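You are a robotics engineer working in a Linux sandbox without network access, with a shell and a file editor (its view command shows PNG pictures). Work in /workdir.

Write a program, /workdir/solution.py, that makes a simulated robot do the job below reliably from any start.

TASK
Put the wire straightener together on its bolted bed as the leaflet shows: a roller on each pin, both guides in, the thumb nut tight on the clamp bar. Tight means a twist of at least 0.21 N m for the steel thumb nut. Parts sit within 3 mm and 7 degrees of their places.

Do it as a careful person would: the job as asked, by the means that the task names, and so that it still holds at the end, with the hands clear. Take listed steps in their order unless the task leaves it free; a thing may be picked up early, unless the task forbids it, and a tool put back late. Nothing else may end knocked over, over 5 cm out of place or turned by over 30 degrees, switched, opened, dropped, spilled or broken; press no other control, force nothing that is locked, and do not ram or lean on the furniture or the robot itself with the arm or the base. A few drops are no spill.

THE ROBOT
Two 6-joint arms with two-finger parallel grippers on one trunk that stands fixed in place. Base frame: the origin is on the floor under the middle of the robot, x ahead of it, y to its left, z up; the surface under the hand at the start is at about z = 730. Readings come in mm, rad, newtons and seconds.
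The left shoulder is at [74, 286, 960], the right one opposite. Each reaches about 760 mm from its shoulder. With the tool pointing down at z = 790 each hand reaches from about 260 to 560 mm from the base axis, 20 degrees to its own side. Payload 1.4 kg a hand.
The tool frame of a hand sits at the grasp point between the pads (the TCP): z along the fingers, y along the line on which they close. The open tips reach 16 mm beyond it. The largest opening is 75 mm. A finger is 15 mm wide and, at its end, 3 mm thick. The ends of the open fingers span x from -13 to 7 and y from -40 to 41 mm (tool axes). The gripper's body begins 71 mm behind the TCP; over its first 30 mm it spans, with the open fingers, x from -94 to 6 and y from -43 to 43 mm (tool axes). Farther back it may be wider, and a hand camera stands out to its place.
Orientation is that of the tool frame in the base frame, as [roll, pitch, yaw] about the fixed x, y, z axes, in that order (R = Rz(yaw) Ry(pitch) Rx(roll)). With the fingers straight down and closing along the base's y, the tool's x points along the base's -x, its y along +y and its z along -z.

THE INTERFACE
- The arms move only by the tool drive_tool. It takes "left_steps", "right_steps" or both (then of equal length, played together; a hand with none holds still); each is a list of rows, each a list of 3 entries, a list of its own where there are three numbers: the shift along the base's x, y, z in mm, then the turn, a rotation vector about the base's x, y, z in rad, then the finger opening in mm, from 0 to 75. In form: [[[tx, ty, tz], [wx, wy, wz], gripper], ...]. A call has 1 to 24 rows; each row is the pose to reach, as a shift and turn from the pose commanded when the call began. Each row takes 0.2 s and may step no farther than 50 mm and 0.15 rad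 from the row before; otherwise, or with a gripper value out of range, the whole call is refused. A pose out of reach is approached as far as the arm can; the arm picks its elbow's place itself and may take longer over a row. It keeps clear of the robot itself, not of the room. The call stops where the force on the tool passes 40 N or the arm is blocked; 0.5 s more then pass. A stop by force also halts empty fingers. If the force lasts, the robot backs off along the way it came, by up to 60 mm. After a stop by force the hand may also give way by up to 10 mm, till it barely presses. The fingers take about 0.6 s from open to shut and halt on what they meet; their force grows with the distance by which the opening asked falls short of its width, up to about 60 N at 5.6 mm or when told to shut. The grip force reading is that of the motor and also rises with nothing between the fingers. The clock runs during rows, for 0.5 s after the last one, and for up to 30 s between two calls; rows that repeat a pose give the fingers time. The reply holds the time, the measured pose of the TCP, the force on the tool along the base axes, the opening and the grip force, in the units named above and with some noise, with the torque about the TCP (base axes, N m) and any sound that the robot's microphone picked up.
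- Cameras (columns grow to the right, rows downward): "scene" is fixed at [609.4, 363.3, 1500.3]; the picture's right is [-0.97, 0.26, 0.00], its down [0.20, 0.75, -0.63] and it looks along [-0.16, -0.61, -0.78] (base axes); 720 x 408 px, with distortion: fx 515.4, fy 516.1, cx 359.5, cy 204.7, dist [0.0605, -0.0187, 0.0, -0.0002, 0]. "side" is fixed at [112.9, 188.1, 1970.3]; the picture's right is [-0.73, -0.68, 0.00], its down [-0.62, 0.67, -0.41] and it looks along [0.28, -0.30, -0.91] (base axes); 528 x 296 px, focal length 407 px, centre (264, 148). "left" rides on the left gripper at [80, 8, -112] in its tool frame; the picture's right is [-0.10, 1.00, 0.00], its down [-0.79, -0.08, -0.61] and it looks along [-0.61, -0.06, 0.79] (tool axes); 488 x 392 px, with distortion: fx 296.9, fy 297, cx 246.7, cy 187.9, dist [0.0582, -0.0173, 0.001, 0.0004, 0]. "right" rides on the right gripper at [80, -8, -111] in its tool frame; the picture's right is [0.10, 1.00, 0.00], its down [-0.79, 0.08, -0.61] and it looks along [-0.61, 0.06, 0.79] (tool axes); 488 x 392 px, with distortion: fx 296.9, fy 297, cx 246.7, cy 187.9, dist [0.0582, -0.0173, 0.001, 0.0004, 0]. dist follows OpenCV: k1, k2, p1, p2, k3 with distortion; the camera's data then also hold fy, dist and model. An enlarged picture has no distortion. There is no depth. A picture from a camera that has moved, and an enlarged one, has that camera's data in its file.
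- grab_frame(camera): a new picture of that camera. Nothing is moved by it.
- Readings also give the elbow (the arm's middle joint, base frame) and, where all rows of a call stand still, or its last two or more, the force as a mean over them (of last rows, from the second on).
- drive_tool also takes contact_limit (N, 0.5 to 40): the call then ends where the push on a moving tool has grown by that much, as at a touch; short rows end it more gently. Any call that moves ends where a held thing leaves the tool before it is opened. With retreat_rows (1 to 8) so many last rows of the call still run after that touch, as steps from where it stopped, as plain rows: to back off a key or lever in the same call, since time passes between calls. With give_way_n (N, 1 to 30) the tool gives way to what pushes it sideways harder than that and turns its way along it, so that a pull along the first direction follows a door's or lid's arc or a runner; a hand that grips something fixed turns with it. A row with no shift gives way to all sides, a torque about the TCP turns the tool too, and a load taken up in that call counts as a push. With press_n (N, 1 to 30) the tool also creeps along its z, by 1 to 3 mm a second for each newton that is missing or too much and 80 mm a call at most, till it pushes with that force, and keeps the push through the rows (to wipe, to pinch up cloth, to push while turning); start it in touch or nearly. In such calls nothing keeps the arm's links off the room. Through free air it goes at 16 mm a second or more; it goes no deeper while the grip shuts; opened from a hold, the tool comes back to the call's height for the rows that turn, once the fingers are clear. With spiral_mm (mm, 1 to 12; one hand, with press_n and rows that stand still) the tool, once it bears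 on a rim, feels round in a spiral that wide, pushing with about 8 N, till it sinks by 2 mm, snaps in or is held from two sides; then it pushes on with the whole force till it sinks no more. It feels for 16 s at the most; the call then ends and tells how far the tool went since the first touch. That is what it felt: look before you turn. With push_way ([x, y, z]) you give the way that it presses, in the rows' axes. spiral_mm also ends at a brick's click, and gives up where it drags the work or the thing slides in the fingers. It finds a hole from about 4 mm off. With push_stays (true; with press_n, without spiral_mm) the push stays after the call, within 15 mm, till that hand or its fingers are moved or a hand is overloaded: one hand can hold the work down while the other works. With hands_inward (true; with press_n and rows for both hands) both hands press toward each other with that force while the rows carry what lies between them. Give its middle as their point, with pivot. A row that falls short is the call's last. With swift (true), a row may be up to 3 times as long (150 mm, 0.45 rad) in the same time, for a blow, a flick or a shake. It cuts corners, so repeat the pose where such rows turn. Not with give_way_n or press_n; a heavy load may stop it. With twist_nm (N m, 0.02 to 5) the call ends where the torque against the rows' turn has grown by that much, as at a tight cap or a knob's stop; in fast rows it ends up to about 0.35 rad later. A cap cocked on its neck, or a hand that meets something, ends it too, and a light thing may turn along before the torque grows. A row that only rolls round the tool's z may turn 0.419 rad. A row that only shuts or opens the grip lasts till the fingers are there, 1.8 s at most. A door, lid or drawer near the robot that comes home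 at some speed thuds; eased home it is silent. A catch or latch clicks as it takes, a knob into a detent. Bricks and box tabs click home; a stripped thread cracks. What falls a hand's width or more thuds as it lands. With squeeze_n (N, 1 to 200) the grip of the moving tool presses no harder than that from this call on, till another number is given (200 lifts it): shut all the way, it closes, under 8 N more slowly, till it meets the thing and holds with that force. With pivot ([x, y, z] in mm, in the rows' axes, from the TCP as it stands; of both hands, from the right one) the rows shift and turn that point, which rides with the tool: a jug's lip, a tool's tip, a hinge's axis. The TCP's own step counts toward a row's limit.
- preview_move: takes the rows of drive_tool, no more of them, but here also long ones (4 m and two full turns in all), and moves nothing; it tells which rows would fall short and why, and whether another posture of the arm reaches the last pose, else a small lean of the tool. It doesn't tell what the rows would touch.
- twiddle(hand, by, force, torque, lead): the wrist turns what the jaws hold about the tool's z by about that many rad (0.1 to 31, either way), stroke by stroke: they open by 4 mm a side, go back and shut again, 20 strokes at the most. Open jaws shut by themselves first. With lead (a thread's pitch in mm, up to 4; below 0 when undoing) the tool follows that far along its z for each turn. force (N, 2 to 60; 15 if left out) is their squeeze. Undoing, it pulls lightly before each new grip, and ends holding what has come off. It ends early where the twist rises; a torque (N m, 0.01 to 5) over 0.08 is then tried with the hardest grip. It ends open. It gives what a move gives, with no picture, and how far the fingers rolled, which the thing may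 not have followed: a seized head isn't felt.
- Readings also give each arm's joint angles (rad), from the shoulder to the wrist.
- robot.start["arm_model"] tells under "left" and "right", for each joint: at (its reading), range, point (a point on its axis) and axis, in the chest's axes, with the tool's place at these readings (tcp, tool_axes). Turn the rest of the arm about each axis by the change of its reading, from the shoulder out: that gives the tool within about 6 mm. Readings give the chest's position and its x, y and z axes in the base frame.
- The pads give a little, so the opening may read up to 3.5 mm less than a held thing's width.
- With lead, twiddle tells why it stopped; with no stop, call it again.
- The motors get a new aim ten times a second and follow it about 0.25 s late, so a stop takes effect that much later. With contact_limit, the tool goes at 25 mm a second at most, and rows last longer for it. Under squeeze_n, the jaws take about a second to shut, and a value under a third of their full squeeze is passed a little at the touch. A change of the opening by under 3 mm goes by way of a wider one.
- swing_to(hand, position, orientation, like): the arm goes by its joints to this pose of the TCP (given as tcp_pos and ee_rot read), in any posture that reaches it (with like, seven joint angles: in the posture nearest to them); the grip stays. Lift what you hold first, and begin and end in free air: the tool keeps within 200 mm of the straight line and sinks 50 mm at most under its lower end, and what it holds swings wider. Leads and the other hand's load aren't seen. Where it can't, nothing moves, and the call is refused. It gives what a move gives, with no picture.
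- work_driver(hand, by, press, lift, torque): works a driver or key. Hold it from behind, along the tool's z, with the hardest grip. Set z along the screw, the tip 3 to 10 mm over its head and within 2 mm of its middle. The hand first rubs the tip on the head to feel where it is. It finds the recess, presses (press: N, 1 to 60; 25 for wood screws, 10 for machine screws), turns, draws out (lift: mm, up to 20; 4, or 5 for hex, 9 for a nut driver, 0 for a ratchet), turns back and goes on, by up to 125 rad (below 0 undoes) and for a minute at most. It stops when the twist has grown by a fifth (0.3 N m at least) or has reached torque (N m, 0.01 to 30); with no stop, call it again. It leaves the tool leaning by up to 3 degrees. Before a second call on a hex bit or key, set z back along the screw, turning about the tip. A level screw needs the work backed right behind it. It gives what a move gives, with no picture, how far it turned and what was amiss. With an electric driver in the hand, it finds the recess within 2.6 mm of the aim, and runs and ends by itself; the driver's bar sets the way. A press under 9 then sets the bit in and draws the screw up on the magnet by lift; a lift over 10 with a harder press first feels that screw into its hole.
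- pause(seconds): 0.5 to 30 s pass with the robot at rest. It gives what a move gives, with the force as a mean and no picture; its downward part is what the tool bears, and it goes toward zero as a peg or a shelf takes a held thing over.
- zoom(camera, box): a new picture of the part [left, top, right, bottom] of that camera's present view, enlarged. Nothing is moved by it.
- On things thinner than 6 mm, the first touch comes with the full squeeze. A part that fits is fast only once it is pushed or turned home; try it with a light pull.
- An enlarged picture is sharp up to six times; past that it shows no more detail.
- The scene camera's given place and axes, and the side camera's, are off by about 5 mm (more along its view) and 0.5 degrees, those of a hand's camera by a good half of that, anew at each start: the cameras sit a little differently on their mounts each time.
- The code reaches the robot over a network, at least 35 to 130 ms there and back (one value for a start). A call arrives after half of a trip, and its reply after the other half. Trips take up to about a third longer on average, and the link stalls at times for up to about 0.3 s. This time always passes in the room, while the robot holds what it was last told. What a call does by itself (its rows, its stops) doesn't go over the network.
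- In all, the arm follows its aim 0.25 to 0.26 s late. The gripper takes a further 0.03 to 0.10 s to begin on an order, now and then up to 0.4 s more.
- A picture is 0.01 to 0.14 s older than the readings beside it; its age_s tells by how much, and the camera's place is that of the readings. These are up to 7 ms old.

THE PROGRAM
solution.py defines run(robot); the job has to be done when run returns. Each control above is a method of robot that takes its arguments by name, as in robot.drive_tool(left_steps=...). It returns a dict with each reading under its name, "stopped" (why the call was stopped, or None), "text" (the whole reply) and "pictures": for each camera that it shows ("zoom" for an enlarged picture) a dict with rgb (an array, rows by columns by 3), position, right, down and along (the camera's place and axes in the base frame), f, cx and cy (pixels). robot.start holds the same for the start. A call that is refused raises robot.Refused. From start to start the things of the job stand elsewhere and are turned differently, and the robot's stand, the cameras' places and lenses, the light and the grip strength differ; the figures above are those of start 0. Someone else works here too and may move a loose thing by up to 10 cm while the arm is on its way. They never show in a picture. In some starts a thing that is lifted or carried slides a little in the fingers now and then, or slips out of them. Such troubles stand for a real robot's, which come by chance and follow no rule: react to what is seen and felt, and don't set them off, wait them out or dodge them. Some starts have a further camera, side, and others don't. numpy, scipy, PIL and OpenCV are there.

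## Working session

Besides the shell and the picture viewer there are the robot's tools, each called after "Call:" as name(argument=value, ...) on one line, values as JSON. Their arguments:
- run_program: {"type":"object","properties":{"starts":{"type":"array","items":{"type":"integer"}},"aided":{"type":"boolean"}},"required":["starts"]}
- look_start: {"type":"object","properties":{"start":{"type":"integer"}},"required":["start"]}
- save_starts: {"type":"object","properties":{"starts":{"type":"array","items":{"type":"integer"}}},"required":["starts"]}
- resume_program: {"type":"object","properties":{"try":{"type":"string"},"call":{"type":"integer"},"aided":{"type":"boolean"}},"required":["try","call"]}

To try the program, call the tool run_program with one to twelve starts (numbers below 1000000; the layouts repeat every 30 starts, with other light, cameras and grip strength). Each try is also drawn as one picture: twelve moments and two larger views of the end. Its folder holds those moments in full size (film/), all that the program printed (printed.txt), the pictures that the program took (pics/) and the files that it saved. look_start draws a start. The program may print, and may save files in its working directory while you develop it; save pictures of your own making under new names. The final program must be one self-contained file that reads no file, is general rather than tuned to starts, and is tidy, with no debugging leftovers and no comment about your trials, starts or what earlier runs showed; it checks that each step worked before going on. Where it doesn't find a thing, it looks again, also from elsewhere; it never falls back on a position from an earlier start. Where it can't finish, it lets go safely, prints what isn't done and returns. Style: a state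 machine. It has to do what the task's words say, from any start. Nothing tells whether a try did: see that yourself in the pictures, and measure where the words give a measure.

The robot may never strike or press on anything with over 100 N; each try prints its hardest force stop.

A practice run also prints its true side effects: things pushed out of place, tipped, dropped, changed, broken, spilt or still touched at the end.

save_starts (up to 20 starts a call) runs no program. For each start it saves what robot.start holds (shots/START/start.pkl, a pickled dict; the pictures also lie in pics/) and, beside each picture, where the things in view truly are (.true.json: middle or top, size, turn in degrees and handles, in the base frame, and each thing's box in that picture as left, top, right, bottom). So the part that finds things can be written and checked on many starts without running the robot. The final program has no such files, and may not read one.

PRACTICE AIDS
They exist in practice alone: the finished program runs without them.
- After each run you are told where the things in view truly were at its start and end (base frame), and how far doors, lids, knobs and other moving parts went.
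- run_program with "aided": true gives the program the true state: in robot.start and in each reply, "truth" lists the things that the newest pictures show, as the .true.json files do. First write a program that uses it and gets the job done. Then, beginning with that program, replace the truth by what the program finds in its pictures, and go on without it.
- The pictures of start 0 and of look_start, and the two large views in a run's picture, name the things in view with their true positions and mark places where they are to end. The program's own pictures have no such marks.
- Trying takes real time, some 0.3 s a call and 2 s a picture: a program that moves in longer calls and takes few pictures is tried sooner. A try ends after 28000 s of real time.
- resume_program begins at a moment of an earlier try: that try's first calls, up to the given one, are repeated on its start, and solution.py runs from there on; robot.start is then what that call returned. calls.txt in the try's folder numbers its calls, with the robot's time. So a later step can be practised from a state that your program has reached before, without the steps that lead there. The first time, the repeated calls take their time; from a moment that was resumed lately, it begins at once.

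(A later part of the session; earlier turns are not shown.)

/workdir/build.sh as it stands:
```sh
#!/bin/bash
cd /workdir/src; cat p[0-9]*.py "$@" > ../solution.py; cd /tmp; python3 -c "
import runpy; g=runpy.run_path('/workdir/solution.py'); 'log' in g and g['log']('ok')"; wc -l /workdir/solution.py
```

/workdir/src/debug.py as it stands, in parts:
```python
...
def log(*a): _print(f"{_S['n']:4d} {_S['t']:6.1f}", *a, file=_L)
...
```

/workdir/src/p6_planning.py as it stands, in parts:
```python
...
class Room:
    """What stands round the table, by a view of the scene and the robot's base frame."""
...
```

```bash
cd /workdir; cat src/x_cap.py; sed -n 128,156p src/debug.py; R="runs/047_* runs/048_* runs/049_* runs/037_* runs/038_*"; (OMP_NUM_THREADS=1 OPENBLAS_NUM_THREADS=1 nohup python3 dev/resurvey.py old/src_047 $R > /tmp/rs_old.txt 2>&1 &) ; (OMP_NUM_THREADS=1 OPENBLAS_NUM_THREADS=1 nohup python3 dev/resurvey.py src $R > /tmp/rs_new.txt 2>&1 &); sleep 1
```

```text
CAP = 640
        log('  TOUCH', a, '->', self.lower_end(self.touch) - self.plan.seat.mouth, f'farness {self.farness[arm, self.plan.seat.kind]:.1f}')
    Arm.follow, Arm.send, Job.learn_from_miss = follow, send, learn_from_miss
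_wrapjoints()
def _short(t): return f'{t.kind.name.split()[-1][:3]}{"" if t.pose[2, 2] > .99 else "~"} {t.at[0]:.0f},{t.at[1]:.0f},{t.at[2]:.0f} {t.score:.2f};'
def run(robot):
    robot = _Robot(robot); _S['state'] = 'survey'; t0 = time.process_time()
    job = _S['job'] = Job(robot)
    if 'prepare' in globals(): prepare(job)
    state = State.LOCATE
    try:
        while state is not State.DONE:
            if _S['t'] > globals().get("CAP", 2200) and state is not State.FINISH: log('CAP'); print('time cap'); state = State.FINISH
            _S['state'] = 'survey' if state in (State.LOCATE, State.SEARCH) else state.name.lower(); log(state.name, f'cpu {time.process_time() - t0:.0f}')
            plan, count = job.plan, len(job.loose); new = job.step(state)
            if new is State.RECOVER: log('  SETBACK', _S.get('said'), *(_truth(job, plan.thing.kind.name) if plan.thing else []))
            if state in (State.SURVEY, State.SEARCH): log('  leads', *map(_short, job.leads), 'missing', *[k.name for k in job.missing(PARTS)])
            if state is State.SURVEY: log('  things', *map(_short, job.loose))
            if state is State.CONFIRM: log('  CONFIRMED', *[_short(t) + ' '.join(_truth(job, t.kind.name, t.at[:2])) for t in job.loose[count:]])
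            if job.plan is not plan and job.plan.grip is not None:
                p = job.plan; log('  PLAN', p.thing.kind.name, p.arm.side, f'cost {p.cost:.1f} width {p.width:.0f} pick', _pp(p.thing.pose @ p.grip), 'place', _pp(p.goal @ p.grip), 'seat' if p.seat in job.seats else 'STOPOVER')
            if state in (State.APPROACH,) and _S['truth']: log('  ', *_truth(job, job.plan.thing.kind.name))
            if state is State.LOCATE and job.room: log('  ROOM', job.room.near_edge, job.room.right_edge, _pp(job.room.easel))
            if state is State.CALIBRATE: [log('  ERRORS', a.side, a.errors[:6] / DEG, a.errors[6:9]) for a in job.arms]
            if state is State.INSPECT: pickle.dump([(s.kind.name, s.place, s.thing and s.thing.pose) for s in job.seats], open('seats.pkl', 'wb'))
            state = new
    except Exception:
        log(traceback.format_exc()); print(traceback.format_exc()[-600:])
    pickle.dump(_REC, open('rec.pkl', 'wb')); pickle.dump(_CALLS, open('calls.pkl', 'wb')); pickle.dump(_MOVES, open('moves.pkl', 'wb')); log('END', f'cpu {time.process_time() - t0:.0f}')
def print(*a): _S['said'] = ' '.join(map(str, a)); _print(*a)
```

```bash
cd /workdir; cat > src/x_cap2.py <<'E'

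CAP = 150
_pe = Room.place_edges
def _place_edges(self, view, arms):
    _pe(self, view, arms); log('  EDGES', self.near_edge, self.right_edge)
Room.place_edges = _place_edges
E
./build.sh debug.py x_cap2.py
```

```text
2848 /workdir/solution.py
```

Call:
run_program(starts=[69,429,459,489,31,416,1,19], aided=true)

```text
start 69: the program ran to its end; ended at 164 s after 98 calls; force stops 0; side effects: none; picture: runs/052_start69/film.png
truly, at the start (base frame, mm): slide block middle [267.0, 68.0, 738.0], turned -159.0 degrees; axle pin middle [438.0, 26.0, 763.0], turned -43.0 degrees; grooved roller middle [648.0, -26.0, 737.0], turned -38.0 degrees; axle pin middle [464.0, 53.0, 763.0], turned -43.0 degrees; grooved roller middle [523.0, 19.0, 737.0], turned 55.0 degrees; axle pin middle [490.0, 81.0, 763.0], turned -43.0 degrees; grooved roller middle [684.0, 72.0, 737.0], turned -123.0 degrees; axle pin middle [516.0, 108.0, 763.0], turned -43.0 degrees; grooved roller middle [489.0, -45.0, 737.0], turned 82.0 degrees; axle pin middle [542.0, 136.0, 763.0], turned -43.0 degrees; grooved roller middle [312.0, -14.0, 737.0], turned 118.0 degrees; wire guide middle [399.0, 115.0, 748.0], turned -115.0 degrees; wire guide middle [621.0, 101.0, 748.0], turned 108.0 degrees; clamp bar middle [586.0, -67.0, 736.0], turned -173.0 degrees; steel thumb nut middle [270.0, 237.0, 737.0], turned -95.0 degrees; leaflet middle [568.0, 391.0, 863.0], turned -54.0 degrees
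truly, at the end (base frame, mm): slide block middle [419.0, 249.0, 748.0], turned -45.0 degrees; axle pin middle [438.0, 26.0, 763.0], turned -43.0 degrees; grooved roller middle [648.0, -26.0, 737.0], turned -38.0 degrees; axle pin middle [464.0, 53.0, 763.0], turned -43.0 degrees; grooved roller middle [523.0, 19.0, 737.0], turned 55.0 degrees; axle pin middle [490.0, 81.0, 763.0], turned -43.0 degrees; grooved roller middle [684.0, 72.0, 737.0], turned -123.0 degrees; axle pin middle [516.0, 108.0, 763.0], turned -43.0 degrees; grooved roller middle [489.0, -45.0, 737.0], turned 82.0 degrees; axle pin middle [542.0, 136.0, 763.0], turned -43.0 degrees; grooved roller middle [312.0, -14.0, 737.0], turned 118.0 degrees; wire guide middle [399.0, 115.0, 748.0], turned -115.0 degrees; wire guide middle [621.0, 101.0, 748.0], turned 108.0 degrees; clamp bar middle [582.0, -65.0, 736.0], turned -174.0 degrees; steel thumb nut middle [270.0, 237.0, 737.0], turned -95.0 degrees; brown reel box right side middle [39.0, 481.0, 731.0], turned to 0.0 degrees (shut 90.0, open 0.0)
truly, parts that move: brown reel box right side turns from 90 (shut) to 0 (open) degrees: 0 at the start, 0 to 0 on the way, 0 at the end
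time cap
Not done: a clamp bar is not in its place.
Not done: a thumb nut is not in its place.
Not done: a pin is not in its place.
Not done: a pin is not in its place.
Not done: a pin is not in its place.
Not done: a pin is not in its place.
Not done: a pin is not in its place.
Not done: a roller is not in its place.
Not done: a roller is not in its place.
Not done: a roller is not in its place.
Not done: a roller is not in its place.
Not done: a roller is not in its place.
Not done: a guide is not in its place.
Not done: a guide is not in its place.
Not done: the thumb nut is not tight.

start 429: the program ran to its end; ended at 169 s after 98 calls; force stops 0; side effects: none; picture: runs/052_start429/film.png
truly, at the start (base frame, mm): slide block middle [267.0, 68.0, 738.0], turned -158.0 degrees; axle pin middle [438.0, 26.0, 763.0], turned -43.0 degrees; grooved roller middle [648.0, -26.0, 737.0], turned -38.0 degrees; axle pin middle [464.0, 53.0, 763.0], turned -43.0 degrees; grooved roller middle [523.0, 19.0, 737.0], turned 55.0 degrees; axle pin middle [490.0, 81.0, 763.0], turned -43.0 degrees; grooved roller middle [684.0, 72.0, 737.0], turned -122.0 degrees; axle pin middle [516.0, 109.0, 763.0], turned -43.0 degrees; grooved roller middle [489.0, -45.0, 737.0], turned 82.0 degrees; axle pin middle [542.0, 136.0, 763.0], turned -43.0 degrees; grooved roller middle [312.0, -14.0, 737.0], turned 118.0 degrees; wire guide middle [399.0, 115.0, 748.0], turned -115.0 degrees; wire guide middle [621.0, 102.0, 748.0], turned 109.0 degrees; clamp bar middle [586.0, -67.0, 736.0], turned -173.0 degrees; steel thumb nut middle [270.0, 237.0, 737.0], turned -95.0 degrees; green reel middle [173.0, 449.0, 740.0], turned -45.0 degrees
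truly, at the end (base frame, mm): slide block middle [419.0, 249.0, 748.0], turned -45.0 degrees; axle pin middle [438.0, 26.0, 763.0], turned -43.0 degrees; grooved roller middle [648.0, -26.0, 737.0], turned -38.0 degrees; axle pin middle [464.0, 53.0, 763.0], turned -43.0 degrees; grooved roller middle [523.0, 19.0, 737.0], turned 55.0 degrees; axle pin middle [490.0, 81.0, 763.0], turned -43.0 degrees; grooved roller middle [684.0, 72.0, 737.0], turned -122.0 degrees; axle pin middle [516.0, 109.0, 763.0], turned -43.0 degrees; grooved roller middle [489.0, -45.0, 737.0], turned 82.0 degrees; axle pin middle [542.0, 136.0, 763.0], turned -43.0 degrees; grooved roller middle [312.0, -14.0, 737.0], turned 118.0 degrees; wire guide middle [399.0, 115.0, 748.0], turned -115.0 degrees; wire guide middle [621.0, 102.0, 748.0], turned 109.0 degrees; clamp bar middle [587.0, -66.0, 736.0], turned -174.0 degrees; steel thumb nut middle [270.0, 237.0, 737.0], turned -95.0 degrees; copper reel middle [102.0, 378.0, 740.0], turned -45.0 degrees
truly, parts that move: brown reel box right side turns from 90 (shut) to 0 (open) degrees: 0 at the start, 0 to 0 on the way, 0 at the end
time cap
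Not done: a clamp bar is not in its place.
Not done: a thumb nut is not in its place.
Not done: a pin is not in its place.
Not done: a pin is not in its place.
Not done: a pin is not in its place.
Not done: a pin is not in its place.
Not done: a pin is not in its place.
Not done: a roller is not in its place.
Not done: a roller is not in its place.
Not done: a roller is not in its place.
Not done: a roller is not in its place.
Not done: a roller is not in its place.
Not done: a guide is not in its place.
Not done: a guide is not in its place.
Not done: the thumb nut is not tight.

start 459: the program ran to its end; ended at 164 s after 97 calls; force stops 0; side effects: none; picture: runs/052_start459/film.png
truly, at the start (base frame, mm): slide block middle [267.0, 68.0, 738.0], turned -158.0 degrees; axle pin middle [438.0, 26.0, 763.0], turned -43.0 degrees; grooved roller middle [648.0, -26.0, 737.0], turned -38.0 degrees; axle pin middle [464.0, 53.0, 763.0], turned -43.0 degrees; grooved roller middle [523.0, 19.0, 737.0], turned 55.0 degrees; axle pin middle [490.0, 81.0, 763.0], turned -43.0 degrees; grooved roller middle [684.0, 72.0, 737.0], turned -122.0 degrees; axle pin middle [516.0, 109.0, 763.0], turned -43.0 degrees; grooved roller middle [489.0, -45.0, 737.0], turned 82.0 degrees; axle pin middle [542.0, 136.0, 763.0], turned -43.0 degrees; grooved roller middle [312.0, -14.0, 737.0], turned 118.0 degrees; wire guide middle [399.0, 115.0, 748.0], turned -115.0 degrees; wire guide middle [621.0, 102.0, 748.0], turned 109.0 degrees; clamp bar middle [586.0, -67.0, 736.0], turned -173.0 degrees; steel thumb nut middle [270.0, 237.0, 737.0], turned -95.0 degrees; pin rack middle [490.0, 81.0, 743.0], turned -43.0 degrees
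truly, at the end (base frame, mm): slide block middle [419.0, 249.0, 748.0], turned -45.0 degrees; axle pin middle [438.0, 26.0, 763.0], turned -43.0 degrees; grooved roller middle [648.0, -26.0, 737.0], turned -38.0 degrees; axle pin middle [464.0, 53.0, 763.0], turned -43.0 degrees; grooved roller middle [523.0, 19.0, 737.0], turned 55.0 degrees; axle pin middle [490.0, 81.0, 763.0], turned -43.0 degrees; grooved roller middle [684.0, 72.0, 737.0], turned -122.0 degrees; axle pin middle [516.0, 109.0, 763.0], turned -43.0 degrees; grooved roller middle [489.0, -45.0, 737.0], turned 82.0 degrees; axle pin middle [542.0, 136.0, 763.0], turned -43.0 degrees; grooved roller middle [312.0, -14.0, 737.0], turned 118.0 degrees; wire guide middle [399.0, 115.0, 748.0], turned -115.0 degrees; wire guide middle [621.0, 102.0, 748.0], turned 109.0 degrees; clamp bar middle [444.0, 275.0, 762.0], turned 134.0 degrees; steel thumb nut middle [270.0, 237.0, 737.0], turned -95.0 degrees; brown reel box right side middle [38.0, 481.0, 731.0], turned to 0.0 degrees (shut 90.0, open 0.0)
truly, parts that move: brown reel box right side turns from 90 (shut) to 0 (open) degrees: 0 at the start, 0 to 0 on the way, 0 at the end; brown reel box right back ear turns from 90 (shut) to 0 (open) degrees: 0 at the start, 0 to 0 on the way, 0 at the end
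time cap
Not done: a clamp bar is not in its place.
Not done: a thumb nut is not in its place.
Not done: a pin is not in its place.
Not done: a pin is not in its place.
Not done: a pin is not in its place.
Not done: a pin is not in its place.
Not done: a pin is not in its place.
Not done: a roller is not in its place.
Not done: a roller is not in its place.
Not done: a roller is not in its place.
Not done: a roller is not in its place.
Not done: a roller is not in its place.
Not done: a guide is not in its place.
Not done: a guide is not in its place.
Not done: the thumb nut is not tight.

start 489: the program ran to its end; ended at 162 s after 91 calls; force stops 0; side effects: none; picture: runs/052_start489/film.png
truly, at the start (base frame, mm): slide block middle [267.0, 68.0, 738.0], turned -158.0 degrees; axle pin middle [438.0, 26.0, 763.0], turned -43.0 degrees; grooved roller middle [648.0, -26.0, 737.0], turned -38.0 degrees; axle pin middle [464.0, 53.0, 763.0], turned -43.0 degrees; grooved roller middle [523.0, 19.0, 737.0], turned 55.0 degrees; axle pin middle [490.0, 81.0, 763.0], turned -43.0 degrees; grooved roller middle [684.0, 72.0, 737.0], turned -122.0 degrees; axle pin middle [516.0, 109.0, 763.0], turned -43.0 degrees; grooved roller middle [489.0, -45.0, 737.0], turned 82.0 degrees; axle pin middle [542.0, 136.0, 763.0], turned -43.0 degrees; grooved roller middle [312.0, -14.0, 737.0], turned 118.0 degrees; wire guide middle [399.0, 115.0, 748.0], turned -115.0 degrees; wire guide middle [621.0, 102.0, 748.0], turned 109.0 degrees; clamp bar middle [586.0, -67.0, 736.0], turned -173.0 degrees; steel thumb nut middle [270.0, 237.0, 737.0], turned -95.0 degrees; leaflet middle [568.0, 392.0, 863.0], turned -54.0 degrees
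truly, at the end (base frame, mm): slide block middle [419.0, 249.0, 748.0], turned -45.0 degrees; axle pin middle [438.0, 26.0, 763.0], turned -43.0 degrees; grooved roller middle [648.0, -26.0, 737.0], turned -38.0 degrees; axle pin middle [464.0, 53.0, 763.0], turned -43.0 degrees; grooved roller middle [523.0, 19.0, 737.0], turned 55.0 degrees; axle pin middle [490.0, 81.0, 763.0], turned -43.0 degrees; grooved roller middle [684.0, 72.0, 737.0], turned -122.0 degrees; axle pin middle [516.0, 109.0, 763.0], turned -43.0 degrees; grooved roller middle [489.0, -45.0, 737.0], turned 82.0 degrees; axle pin middle [542.0, 136.0, 763.0], turned -43.0 degrees; grooved roller middle [312.0, -14.0, 737.0], turned 118.0 degrees; wire guide middle [399.0, 115.0, 748.0], turned -115.0 degrees; wire guide middle [621.0, 102.0, 748.0], turned 109.0 degrees; clamp bar middle [445.0, 278.0, 783.0], turned 135.0 degrees; steel thumb nut middle [270.0, 237.0, 737.0], turned -95.0 degrees; green reel middle [173.0, 449.0, 740.0], turned -45.0 degrees
truly, parts that move: brown reel box right side turns from 90 (shut) to 0 (open) degrees: 0 at the start, 0 to 0 on the way, 0 at the end
time cap
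Not done: a clamp bar is not in its place.
Not done: a thumb nut is not in its place.
Not done: a pin is not in its place.
Not done: a pin is not in its place.
Not done: a pin is not in its place.
Not done: a pin is not in its place.
Not done: a pin is not in its place.
Not done: a roller is not in its place.
Not done: a roller is not in its place.
Not done: a roller is not in its place.
Not done: a roller is not in its place.
Not done: a roller is not in its place.
Not done: a guide is not in its place.
Not done: a guide is not in its place.
Not done: the thumb nut is not tight.

start 31: the program ran to its end; ended at 167 s after 105 calls; force stops 0; side effects: none; picture: runs/052_start31/film.png
truly, at the start (base frame, mm): slide block middle [475.0, 188.0, 738.0], turned -25.0 degrees; axle pin middle [321.0, -178.0, 763.0], turned -94.0 degrees; grooved roller middle [332.0, -396.0, 737.0], turned -77.0 degrees; axle pin middle [359.0, -181.0, 763.0], turned -94.0 degrees; grooved roller middle [225.0, -59.0, 737.0], turned 154.0 degrees; axle pin middle [397.0, -184.0, 763.0], turned -94.0 degrees; grooved roller middle [580.0, -390.0, 737.0], turned 23.0 degrees; axle pin middle [434.0, -186.0, 763.0], turned -94.0 degrees; grooved roller middle [452.0, -342.0, 737.0], turned 112.0 degrees; axle pin middle [472.0, -189.0, 763.0], turned -94.0 degrees; grooved roller middle [354.0, -258.0, 737.0], turned 135.0 degrees; wire guide middle [545.0, -327.0, 748.0], turned 50.0 degrees; wire guide middle [351.0, 116.0, 748.0], turned -140.0 degrees; clamp bar middle [572.0, -20.0, 736.0], turned 113.0 degrees; steel thumb nut middle [556.0, -193.0, 737.0], turned 117.0 degrees; pin rack middle [397.0, -184.0, 743.0], turned -94.0 degrees
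truly, at the end (base frame, mm): slide block middle [472.0, -21.0, 748.0], turned -90.0 degrees; axle pin middle [321.0, -178.0, 763.0], turned -94.0 degrees; grooved roller middle [332.0, -396.0, 737.0], turned -77.0 degrees; axle pin middle [359.0, -181.0, 763.0], turned -94.0 degrees; grooved roller middle [225.0, -59.0, 737.0], turned 154.0 degrees; axle pin middle [397.0, -184.0, 763.0], turned -94.0 degrees; grooved roller middle [580.0, -390.0, 737.0], turned 23.0 degrees; axle pin middle [434.0, -186.0, 763.0], turned -94.0 degrees; grooved roller middle [452.0, -342.0, 737.0], turned 112.0 degrees; axle pin middle [472.0, -189.0, 763.0], turned -94.0 degrees; grooved roller middle [354.0, -258.0, 737.0], turned 135.0 degrees; wire guide middle [545.0, -327.0, 748.0], turned 50.0 degrees; wire guide middle [351.0, 116.0, 748.0], turned -140.0 degrees; clamp bar middle [572.0, -20.0, 736.0], turned 113.0 degrees; steel thumb nut middle [556.0, -193.0, 737.0], turned 117.0 degrees; brown reel box inner wall middle [218.0, 530.0, 731.0], turned to -0.0 degrees (shut 90.0, open 0.0)
truly, parts that move: brown reel box inner wall turns from 90 (shut) to 0 (open) degrees: -0 at the start, -0 to -0 on the way, -0 at the end
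time cap
Not done: a slide block is not in its place.
Not done: a clamp bar is not in its place.
Not done: a thumb nut is not in its place.
Not done: a pin is not in its place.
Not done: a pin is not in its place.
Not done: a pin is not in its place.
Not done: a pin is not in its place.
Not done: a pin is not in its place.
Not done: a roller is not in its place.
Not done: a roller is not in its place.
Not done: a roller is not in its place.
Not done: a roller is not in its place.
Not done: a roller is not in its place.
Not done: a guide is not in its place.
Not done: a guide is not in its place.
Not done: the thumb nut is not tight.

start 416: the program ran to its end; ended at 171 s after 70 calls; force stops 0; side effects: none; picture: runs/052_start416/film.png
truly, at the start (base frame, mm): slide block middle [302.0, 175.0, 738.0], turned -146.0 degrees; axle pin middle [486.0, 50.0, 763.0], turned -36.0 degrees; grooved roller middle [474.0, 352.0, 737.0], turned 74.0 degrees; axle pin middle [509.0, 80.0, 763.0], turned -36.0 degrees; grooved roller middle [560.0, 6.0, 737.0], turned 12.0 degrees; axle pin middle [531.0, 111.0, 763.0], turned -36.0 degrees; grooved roller middle [676.0, 9.0, 737.0], turned 108.0 degrees; axle pin middle [553.0, 142.0, 763.0], turned -36.0 degrees; grooved roller middle [522.0, -67.0, 737.0], turned 168.0 degrees; axle pin middle [575.0, 173.0, 763.0], turned -36.0 degrees; grooved roller middle [401.0, 108.0, 737.0], turned -17.0 degrees; wire guide middle [634.0, 118.0, 748.0], turned -72.0 degrees; wire guide middle [425.0, -23.0, 748.0], turned -160.0 degrees; clamp bar middle [214.0, 226.0, 736.0], turned 179.0 degrees; steel thumb nut middle [606.0, -103.0, 737.0], turned 163.0 degrees; pin rack middle [531.0, 111.0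, 743.0], turned -36.0 degrees
truly, at the end (base frame, mm): slide block middle [303.0, 112.0, 738.0], turned -154.0 degrees; axle pin middle [486.0, 50.0, 763.0], turned -36.0 degrees; grooved roller middle [474.0, 352.0, 737.0], turned 74.0 degrees; axle pin middle [509.0, 80.0, 763.0], turned -36.0 degrees; grooved roller middle [560.0, 6.0, 737.0], turned 12.0 degrees; axle pin middle [531.0, 111.0, 763.0], turned -36.0 degrees; grooved roller middle [676.0, 9.0, 737.0], turned 108.0 degrees; axle pin middle [553.0, 142.0, 763.0], turned -36.0 degrees; grooved roller middle [522.0, -67.0, 737.0], turned 168.0 degrees; axle pin middle [575.0, 173.0, 763.0], turned -36.0 degrees; grooved roller middle [401.0, 108.0, 737.0], turned -17.0 degrees; wire guide middle [634.0, 118.0, 748.0], turned -72.0 degrees; wire guide middle [425.0, -23.0, 748.0], turned -160.0 degrees; clamp bar middle [214.0, 226.0, 736.0], turned 179.0 degrees; steel thumb nut middle [606.0, -103.0, 737.0], turned 163.0 degrees; brown reel box right side middle [38.0, 481.0, 731.0], turned to 0.0 degrees (shut 90.0, open 0.0)
truly, parts that move: brown reel box right side turns from 90 (shut) to 0 (open) degrees: 0 at the start, 0 to 0 on the way, 0 at the end
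Setback in GRASP: the slide block is not where it was
time cap
Not done: a slide block is not in its place.
Not done: a clamp bar is not in its place.
Not done: a thumb nut is not in its place.
Not done: a pin is not in its place.
Not done: a pin is not in its place.
Not done: a pin is not in its place.
Not done: a pin is not in its place.
Not done: a pin is not in its place.
Not done: a roller is not in its place.
Not done: a roller is not in its place.
Not done: a roller is not in its place.
Not done: a roller is not in its place.
Not done: a roller is not in its place.
Not done: a guide is not in its place.
Not done: a guide is not in its place.
Not done: the thumb nut is not tight.

start 1: the program ran to its end; ended at 174 s after 107 calls; force stops 0; side effects: none; picture: runs/052_start1/film.png
truly, at the start (base frame, mm): slide block middle [475.0, 188.0, 738.0], turned -25.0 degrees; axle pin middle [321.0, -178.0, 763.0], turned -94.0 degrees; grooved roller middle [332.0, -396.0, 737.0], turned -77.0 degrees; axle pin middle [359.0, -181.0, 763.0], turned -94.0 degrees; grooved roller middle [225.0, -59.0, 737.0], turned 154.0 degrees; axle pin middle [397.0, -184.0, 763.0], turned -94.0 degrees; grooved roller middle [580.0, -390.0, 737.0], turned 23.0 degrees; axle pin middle [434.0, -186.0, 763.0], turned -94.0 degrees; grooved roller middle [452.0, -342.0, 737.0], turned 112.0 degrees; axle pin middle [472.0, -189.0, 763.0], turned -94.0 degrees; grooved roller middle [354.0, -258.0, 737.0], turned 135.0 degrees; wire guide middle [545.0, -327.0, 748.0], turned 50.0 degrees; wire guide middle [351.0, 116.0, 748.0], turned -140.0 degrees; clamp bar middle [572.0, -20.0, 736.0], turned 113.0 degrees; steel thumb nut middle [556.0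, -193.0, 737.0], turned 117.0 degrees; pin rack middle [397.0, -184.0, 743.0], turned -94.0 degrees
truly, at the end (base frame, mm): slide block middle [472.0, -20.0, 748.0], turned -90.0 degrees; axle pin middle [321.0, -178.0, 763.0], turned -94.0 degrees; grooved roller middle [332.0, -396.0, 737.0], turned -77.0 degrees; axle pin middle [359.0, -181.0, 763.0], turned -94.0 degrees; grooved roller middle [225.0, -59.0, 737.0], turned 154.0 degrees; axle pin middle [397.0, -184.0, 763.0], turned -94.0 degrees; grooved roller middle [580.0, -390.0, 737.0], turned 23.0 degrees; axle pin middle [434.0, -186.0, 763.0], turned -94.0 degrees; grooved roller middle [452.0, -342.0, 737.0], turned 112.0 degrees; axle pin middle [472.0, -189.0, 763.0], turned -94.0 degrees; grooved roller middle [354.0, -258.0, 737.0], turned 135.0 degrees; wire guide middle [545.0, -327.0, 748.0], turned 50.0 degrees; wire guide middle [351.0, 116.0, 748.0], turned -140.0 degrees; clamp bar middle [572.0, -20.0, 736.0], turned 113.0 degrees; steel thumb nut middle [556.0, -193.0, 737.0], turned 117.0 degrees; brown reel box inner wall middle [218.0, 530.0, 731.0], turned to -0.0 degrees (shut 90.0, open 0.0)
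truly, parts that move: brown reel box inner wall turns from 90 (shut) to 0 (open) degrees: -0 at the start, -0 to -0 on the way, -0 at the end
time cap
Not done: a slide block is not in its place.
Not done: a clamp bar is not in its place.
Not done: a thumb nut is not in its place.
Not done: a pin is not in its place.
Not done: a pin is not in its place.
Not done: a pin is not in its place.
Not done: a pin is not in its place.
Not done: a pin is not in its place.
Not done: a roller is not in its place.
Not done: a roller is not in its place.
Not done: a roller is not in its place.
Not done: a roller is not in its place.
Not done: a roller is not in its place.
Not done: a guide is not in its place.
Not done: a guide is not in its place.
Not done: the thumb nut is not tight.

start 19: the program ran to its end; ended at 166 s after 97 calls; force stops 0; side effects: none; picture: runs/052_start19/film.png
truly, at the start (base frame, mm): slide block middle [294.0, 131.0, 738.0], turned 104.0 degrees; axle pin middle [288.0, -179.0, 763.0], turned -97.0 degrees; grooved roller middle [311.0, -358.0, 737.0], turned -59.0 degrees; axle pin middle [326.0, -184.0, 763.0], turned -97.0 degrees; grooved roller middle [585.0, -166.0, 737.0], turned -39.0 degrees; axle pin middle [364.0, -189.0, 763.0], turned -97.0 degrees; grooved roller middle [467.0, -320.0, 737.0], turned 75.0 degrees; axle pin middle [401.0, -194.0, 763.0], turned -97.0 degrees; grooved roller middle [219.0, -337.0, 737.0], turned 23.0 degrees; axle pin middle [439.0, -199.0, 763.0], turned -97.0 degrees; grooved roller middle [558.0, -316.0, 737.0], turned 116.0 degrees; wire guide middle [315.0, -127.0, 748.0], turned 126.0 degrees; wire guide middle [423.0, 121.0, 748.0], turned -55.0 degrees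; clamp bar middle [299.0, 9.0, 736.0], turned -50.0 degrees; steel thumb nut middle [187.0, -264.0, 737.0], turned 109.0 degrees; pin rack middle [364.0, -189.0, 743.0], turned -97.0 degrees
truly, at the end (base frame, mm): slide block middle [473.0, -19.0, 752.0], turned -90.0 degrees; axle pin middle [288.0, -179.0, 763.0], turned -97.0 degrees; grooved roller middle [311.0, -358.0, 737.0], turned -59.0 degrees; axle pin middle [326.0, -184.0, 763.0], turned -97.0 degrees; grooved roller middle [585.0, -166.0, 737.0], turned -39.0 degrees; axle pin middle [364.0, -189.0, 763.0], turned -97.0 degrees; grooved roller middle [467.0, -320.0, 737.0], turned 75.0 degrees; axle pin middle [401.0, -194.0, 763.0], turned -97.0 degrees; grooved roller middle [219.0, -337.0, 737.0], turned 23.0 degrees; axle pin middle [439.0, -199.0, 763.0], turned -97.0 degrees; grooved roller middle [558.0, -316.0, 737.0], turned 116.0 degrees; wire guide middle [315.0, -127.0, 748.0], turned 126.0 degrees; wire guide middle [423.0, 121.0, 748.0], turned -55.0 degrees; clamp bar middle [299.0, 9.0, 736.0], turned -50.0 degrees; steel thumb nut middle [187.0, -264.0, 737.0], turned 109.0 degrees; brown reel box inner wall middle [218.0, 530.0, 731.0], turned to -0.0 degrees (shut 90.0, open 0.0)
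truly, parts that move: brown reel box inner wall turns from 90 (shut) to 0 (open) degrees: -0 at the start, -0 to -0 on the way, -0 at the end
time cap
Not done: a slide block is not in its place.
Not done: a clamp bar is not in its place.
Not done: a thumb nut is not in its place.
Not done: a pin is not in its place.
Not done: a pin is not in its place.
Not done: a pin is not in its place.
Not done: a pin is not in its place.
Not done: a pin is not in its place.
Not done: a roller is not in its place.
Not done: a roller is not in its place.
Not done: a roller is not in its place.
Not done: a roller is not in its place.
Not done: a roller is not in its place.
Not done: a guide is not in its place.
Not done: a guide is not in its place.
Not done: the thumb nut is not tight.
```

```bash
cd /workdir; ./build.sh; for r in runs/052_*; do echo "== $r"; grep -h "EDGES\|STOPPED\|SETBACK\|TEXT\|missing" $r/log.txt | cut -c1-170; done; echo; wc -l /tmp/rs_old.txt /tmp/rs_new.txt; diff <(cut -c1-330 /tmp/rs_old.txt) <(cut -c1-330 /tmp/rs_new.txt)
```

```text
2686 /workdir/solution.py
== runs/052_start1
   2    0.0   EDGES -450.0 -432.0
  15   25.7   EDGES -450.0 -435.0
  28   53.0   EDGES -450.0 -432.0
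  37   59.5   EDGES -450.0 -432.0
  38   59.5   leads gui 70,5,18 0.39; gui -2,301,18 0.38; missing
== runs/052_start19
   2    0.0   EDGES -450.0 -432.0
  15   25.9   EDGES -450.0 -432.0
  28   54.0   EDGES -450.0 -432.0
  37   60.8   EDGES -450.0 -432.0
  38   60.8   leads missing
== runs/052_start31
   2    0.0   EDGES -450.0 -378.0
  15   25.8   EDGES -450.0 -378.0
  28   53.5   EDGES -450.0 -426.0
  37   59.8   EDGES -450.0 -432.0
  38   59.8   leads missing
== runs/052_start416
   2    0.0   EDGES -318.0 -432.0
  14   26.0   EDGES -318.0 -432.0
  27   54.7   EDGES -318.0 -432.0
  36   61.4   EDGES -321.0 -432.0
  37   61.4   leads nut -116,-381,7 0.75; gui -99,252,18 0.45; rol 51,100,7 0.32; missing roller
  47  116.2   SETBACK Setback in GRASP: the slide block is not where it was truth [-174.4  -14.6    8. ] yaw -199 tilt 0
  60  131.9   leads blo -178,-15,8 0.81; blo~ -185,152,35 0.59; rol -116,-383,7 0.57; blo~ -135,-416,22 0.32; missing slide block roller
== runs/052_start429
   2    0.0   EDGES -321.0 -372.0
  14   25.1   EDGES -321.0 -432.0
  27   53.1   EDGES -321.0 -432.0
  36   59.8   EDGES -321.0 -432.0
  37   59.8   leads gui -238,-47,18 0.37; gui -256,-39,18 0.38; missing
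== runs/052_start459
   2    0.0   EDGES -321.0 -250
  14   25.3   EDGES -321.0 -432.0
  28   54.7   EDGES -321.0 -435.0
  39   61.7   EDGES -321.0 -435.0
  40   61.7   leads gui -240,-46,18 0.40; gui -261,-37,18 0.40; missing
== runs/052_start489
   2    0.0   EDGES -321.0 -267.0
  14   25.6   EDGES -321.0 -435.0
  27   54.3   EDGES -321.0 -435.0
  36   61.4   EDGES -321.0 -435.0
  37   61.4   leads gui -244,-45,18 0.45; gui -277,-30,18 0.42; missing
== runs/052_start69
   2    0.0   EDGES -321.0 -357.0
  14   24.8   EDGES -321.0 -432.0
  27   52.0   EDGES -321.0 -432.0
  38   58.5   EDGES -321.0 -432.0
  39   58.5   leads gui -239,-47,18 0.44; gui -274,-32,18 0.43; rol -50,-99,7 0.34; missing

  14 /tmp/rs_old.txt
  14 /tmp/rs_new.txt
  28 total
1,7c1,7
< 047_start57 18 {'rack': 1, 'reel': 2, 'pin': 5, 'block': 1, 'bar': 1, 'guide': 2, 'roller': 5, 'nut': 1} reels [([-131.0, 315.0], 0.67), ([-31.0, 315.0], 0.67)] leads [('guide', 0.42), ('guide', 0.42), ('roller', 0.33)]
< 047_start58 18 {'rack': 1, 'block': 1, 'reel': 2, 'pin': 5, 'bar': 1, 'roller': 5, 'nut': 1, 'guide': 2} reels [([-131.0, 315.0], 0.77), ([-29.0, 316.0], 0.69)] leads [('guide', 0.54), ('guide', 0.33), ('roller', 0.31)]
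< 047_start59 18 {'rack': 1, 'block': 1, 'reel': 2, 'pin': 5, 'bar': 1, 'roller': 5, 'nut': 1, 'guide': 2} reels [([-131.0, 314.0], 0.71), ([-30.0, 314.0], 0.66)] leads [('guide', 0.31)]
< 047_start60 17 {'rack': 1, 'block': 1, 'reel': 2, 'pin': 5, 'nut': 1, 'bar': 1, 'roller': 5, 'guide': 1} reels [([-131.0, 316.0], 0.73), ([-30.0, 317.0], 0.68)] leads [('guide', 0.49), ('guide', 0.36), ('guide', 0.33)]
< 047_start61 18 {'rack': 1, 'block': 1, 'reel': 2, 'pin': 5, 'bar': 1, 'roller': 5, 'nut': 1, 'guide': 2} reels [([-31.0, 315.0], 0.71), ([-131.0, 315.0], 0.71)] leads [('guide', 0.31), ('guide', 0.31), ('roller', 0.35)]
< 048_start62 18 {'rack': 1, 'block': 1, 'reel': 2, 'pin': 5, 'nut': 1, 'bar': 1, 'roller': 5, 'guide': 2} reels [([-129.0, 314.0], 0.74), ([-29.0, 314.0], 0.73)] leads [('guide', 0.3), ('roller', 0.31)]
< 048_start63 18 {'rack': 1, 'block': 1, 'reel': 2, 'pin': 5, 'bar': 1, 'nut': 1, 'roller': 5, 'guide': 2} reels [([-132.0, 317.0], 0.76), ([-31.0, 316.0], 0.7)] leads [('roller', 0.3)]
---
> 047_start57 18 {'rack': 1, 'pin': 5, 'reel': 2, 'block': 1, 'bar': 1, 'guide': 2, 'roller': 5, 'nut': 1} reels [([-131.0, 315.0], 0.67), ([-31.0, 315.0], 0.67)] leads [('guide', 0.42), ('guide', 0.42), ('roller', 0.33)]
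> 047_start58 18 {'rack': 1, 'block': 1, 'pin': 5, 'reel': 2, 'bar': 1, 'roller': 5, 'nut': 1, 'guide': 2} reels [([-131.0, 315.0], 0.77), ([-29.0, 316.0], 0.69)] leads [('guide', 0.54), ('guide', 0.33), ('roller', 0.31)]
> 047_start59 18 {'rack': 1, 'block': 1, 'pin': 5, 'reel': 2, 'bar': 1, 'roller': 5, 'nut': 1, 'guide': 2} reels [([-131.0, 314.0], 0.71), ([-30.0, 314.0], 0.66)] leads [('guide', 0.31)]
> 047_start60 17 {'rack': 1, 'block': 1, 'pin': 5, 'reel': 2, 'nut': 1, 'bar': 1, 'roller': 5, 'guide': 1} reels [([-131.0, 316.0], 0.73), ([-30.0, 317.0], 0.68)] leads [('guide', 0.49), ('guide', 0.36), ('guide', 0.33)]
> 047_start61 18 {'rack': 1, 'block': 1, 'pin': 5, 'reel': 2, 'bar': 1, 'roller': 5, 'nut': 1, 'guide': 2} reels [([-31.0, 315.0], 0.71), ([-131.0, 315.0], 0.71)] leads [('guide', 0.31), ('guide', 0.31), ('roller', 0.35)]
> 048_start62 18 {'rack': 1, 'block': 1, 'pin': 5, 'reel': 2, 'nut': 1, 'bar': 1, 'roller': 5, 'guide': 2} reels [([-129.0, 314.0], 0.74), ([-29.0, 314.0], 0.73)] leads [('guide', 0.3), ('roller', 0.31), ('guide', 0.34)]
> 048_start63 18 {'rack': 1, 'block': 1, 'pin': 5, 'reel': 2, 'bar': 1, 'nut': 1, 'roller': 5, 'guide': 2} reels [([-132.0, 317.0], 0.76), ([-31.0, 316.0], 0.7)] leads [('roller', 0.3)]
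9,14c9,14
< 048_start65 17 {'rack': 1, 'block': 1, 'reel': 2, 'pin': 5, 'roller': 5, 'nut': 1, 'guide': 2} reels [([-131.0, 315.0], 0.77), ([-30.0, 315.0], 0.71)] leads [('guide', 0.4)]
< 048_start66 18 {'rack': 1, 'block': 1, 'reel': 2, 'pin': 5, 'guide': 2, 'bar': 1, 'nut': 1, 'roller': 5} reels [([-131.0, 314.0], 0.72), ([-31.0, 315.0], 0.69)] leads [('guide', 0.4), ('roller', 0.32)]
< 049_start67 18 {'rack': 1, 'block': 1, 'reel': 2, 'pin': 5, 'bar': 1, 'nut': 1, 'roller': 5, 'guide': 2} reels [([-130.0, 314.0], 0.71), ([-30.0, 313.0], 0.7)] leads [('guide', 0.3), ('roller', 0.32)]
< 049_start68 17 {'rack': 1, 'block': 1, 'reel': 1, 'pin': 5, 'bar': 1, 'roller': 5, 'nut': 1, 'guide': 2} reels [([-130.0, 315.0], 0.46)] leads [('guide', 0.45), ('guide', 0.34), ('roller', 0.36)]
< 049_start69 16 {'rack': 1, 'block': 1, 'reel': 1, 'pin': 5, 'roller': 5, 'guide': 2, 'nut': 1} reels [([-104.0, -340.0], 0.45)] leads [('guide', 0.45), ('guide', 0.42), ('roller', 0.34)]
< 049_start70 17 {'rack': 1, 'block': 1, 'reel': 1, 'pin': 5, 'bar': 1, 'roller': 5, 'nut': 1, 'guide': 2} reels [([-132.0, 314.0], 0.64)] leads []
---
> 048_start65 17 {'rack': 1, 'block': 1, 'pin': 5, 'reel': 2, 'roller': 5, 'nut': 1, 'guide': 2} reels [([-131.0, 315.0], 0.77), ([-30.0, 315.0], 0.71)] leads [('guide', 0.4)]
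> 048_start66 18 {'rack': 1, 'block': 1, 'pin': 5, 'reel': 2, 'guide': 2, 'bar': 1, 'nut': 1, 'roller': 5} reels [([-131.0, 314.0], 0.72), ([-31.0, 315.0], 0.69)] leads [('guide', 0.4), ('roller', 0.32)]
> 049_start67 18 {'rack': 1, 'block': 1, 'pin': 5, 'reel': 2, 'bar': 1, 'nut': 1, 'roller': 5, 'guide': 2} reels [([-130.0, 314.0], 0.71), ([-30.0, 313.0], 0.7)] leads [('guide', 0.3), ('roller', 0.32)]
> 049_start68 17 {'rack': 1, 'block': 1, 'pin': 5, 'reel': 1, 'bar': 1, 'roller': 5, 'nut': 1, 'guide': 2} reels [([-130.0, 315.0], 0.46)] leads [('guide', 0.45), ('guide', 0.34), ('roller', 0.36)]
> 049_start69 16 {'rack': 1, 'block': 1, 'pin': 5, 'bar': 1, 'roller': 5, 'guide': 2, 'nut': 1} reels [] leads [('guide', 0.45), ('guide', 0.42), ('roller', 0.34)]
> 049_start70 17 {'rack': 1, 'block': 1, 'pin': 5, 'reel': 1, 'bar': 1, 'roller': 5, 'nut': 1, 'guide': 2} reels [([-132.0, 314.0], 0.64)] leads []
```

```bash
cd /workdir; cp solution.py old/solution_053.py; cp -r src old/src_053; awk 'length>100' solution.py | wc -l; grep -c "dev only" solution.py; diff old/solution_047.py solution.py | grep -c '^[<>]'
```

```text
0
0
78
```

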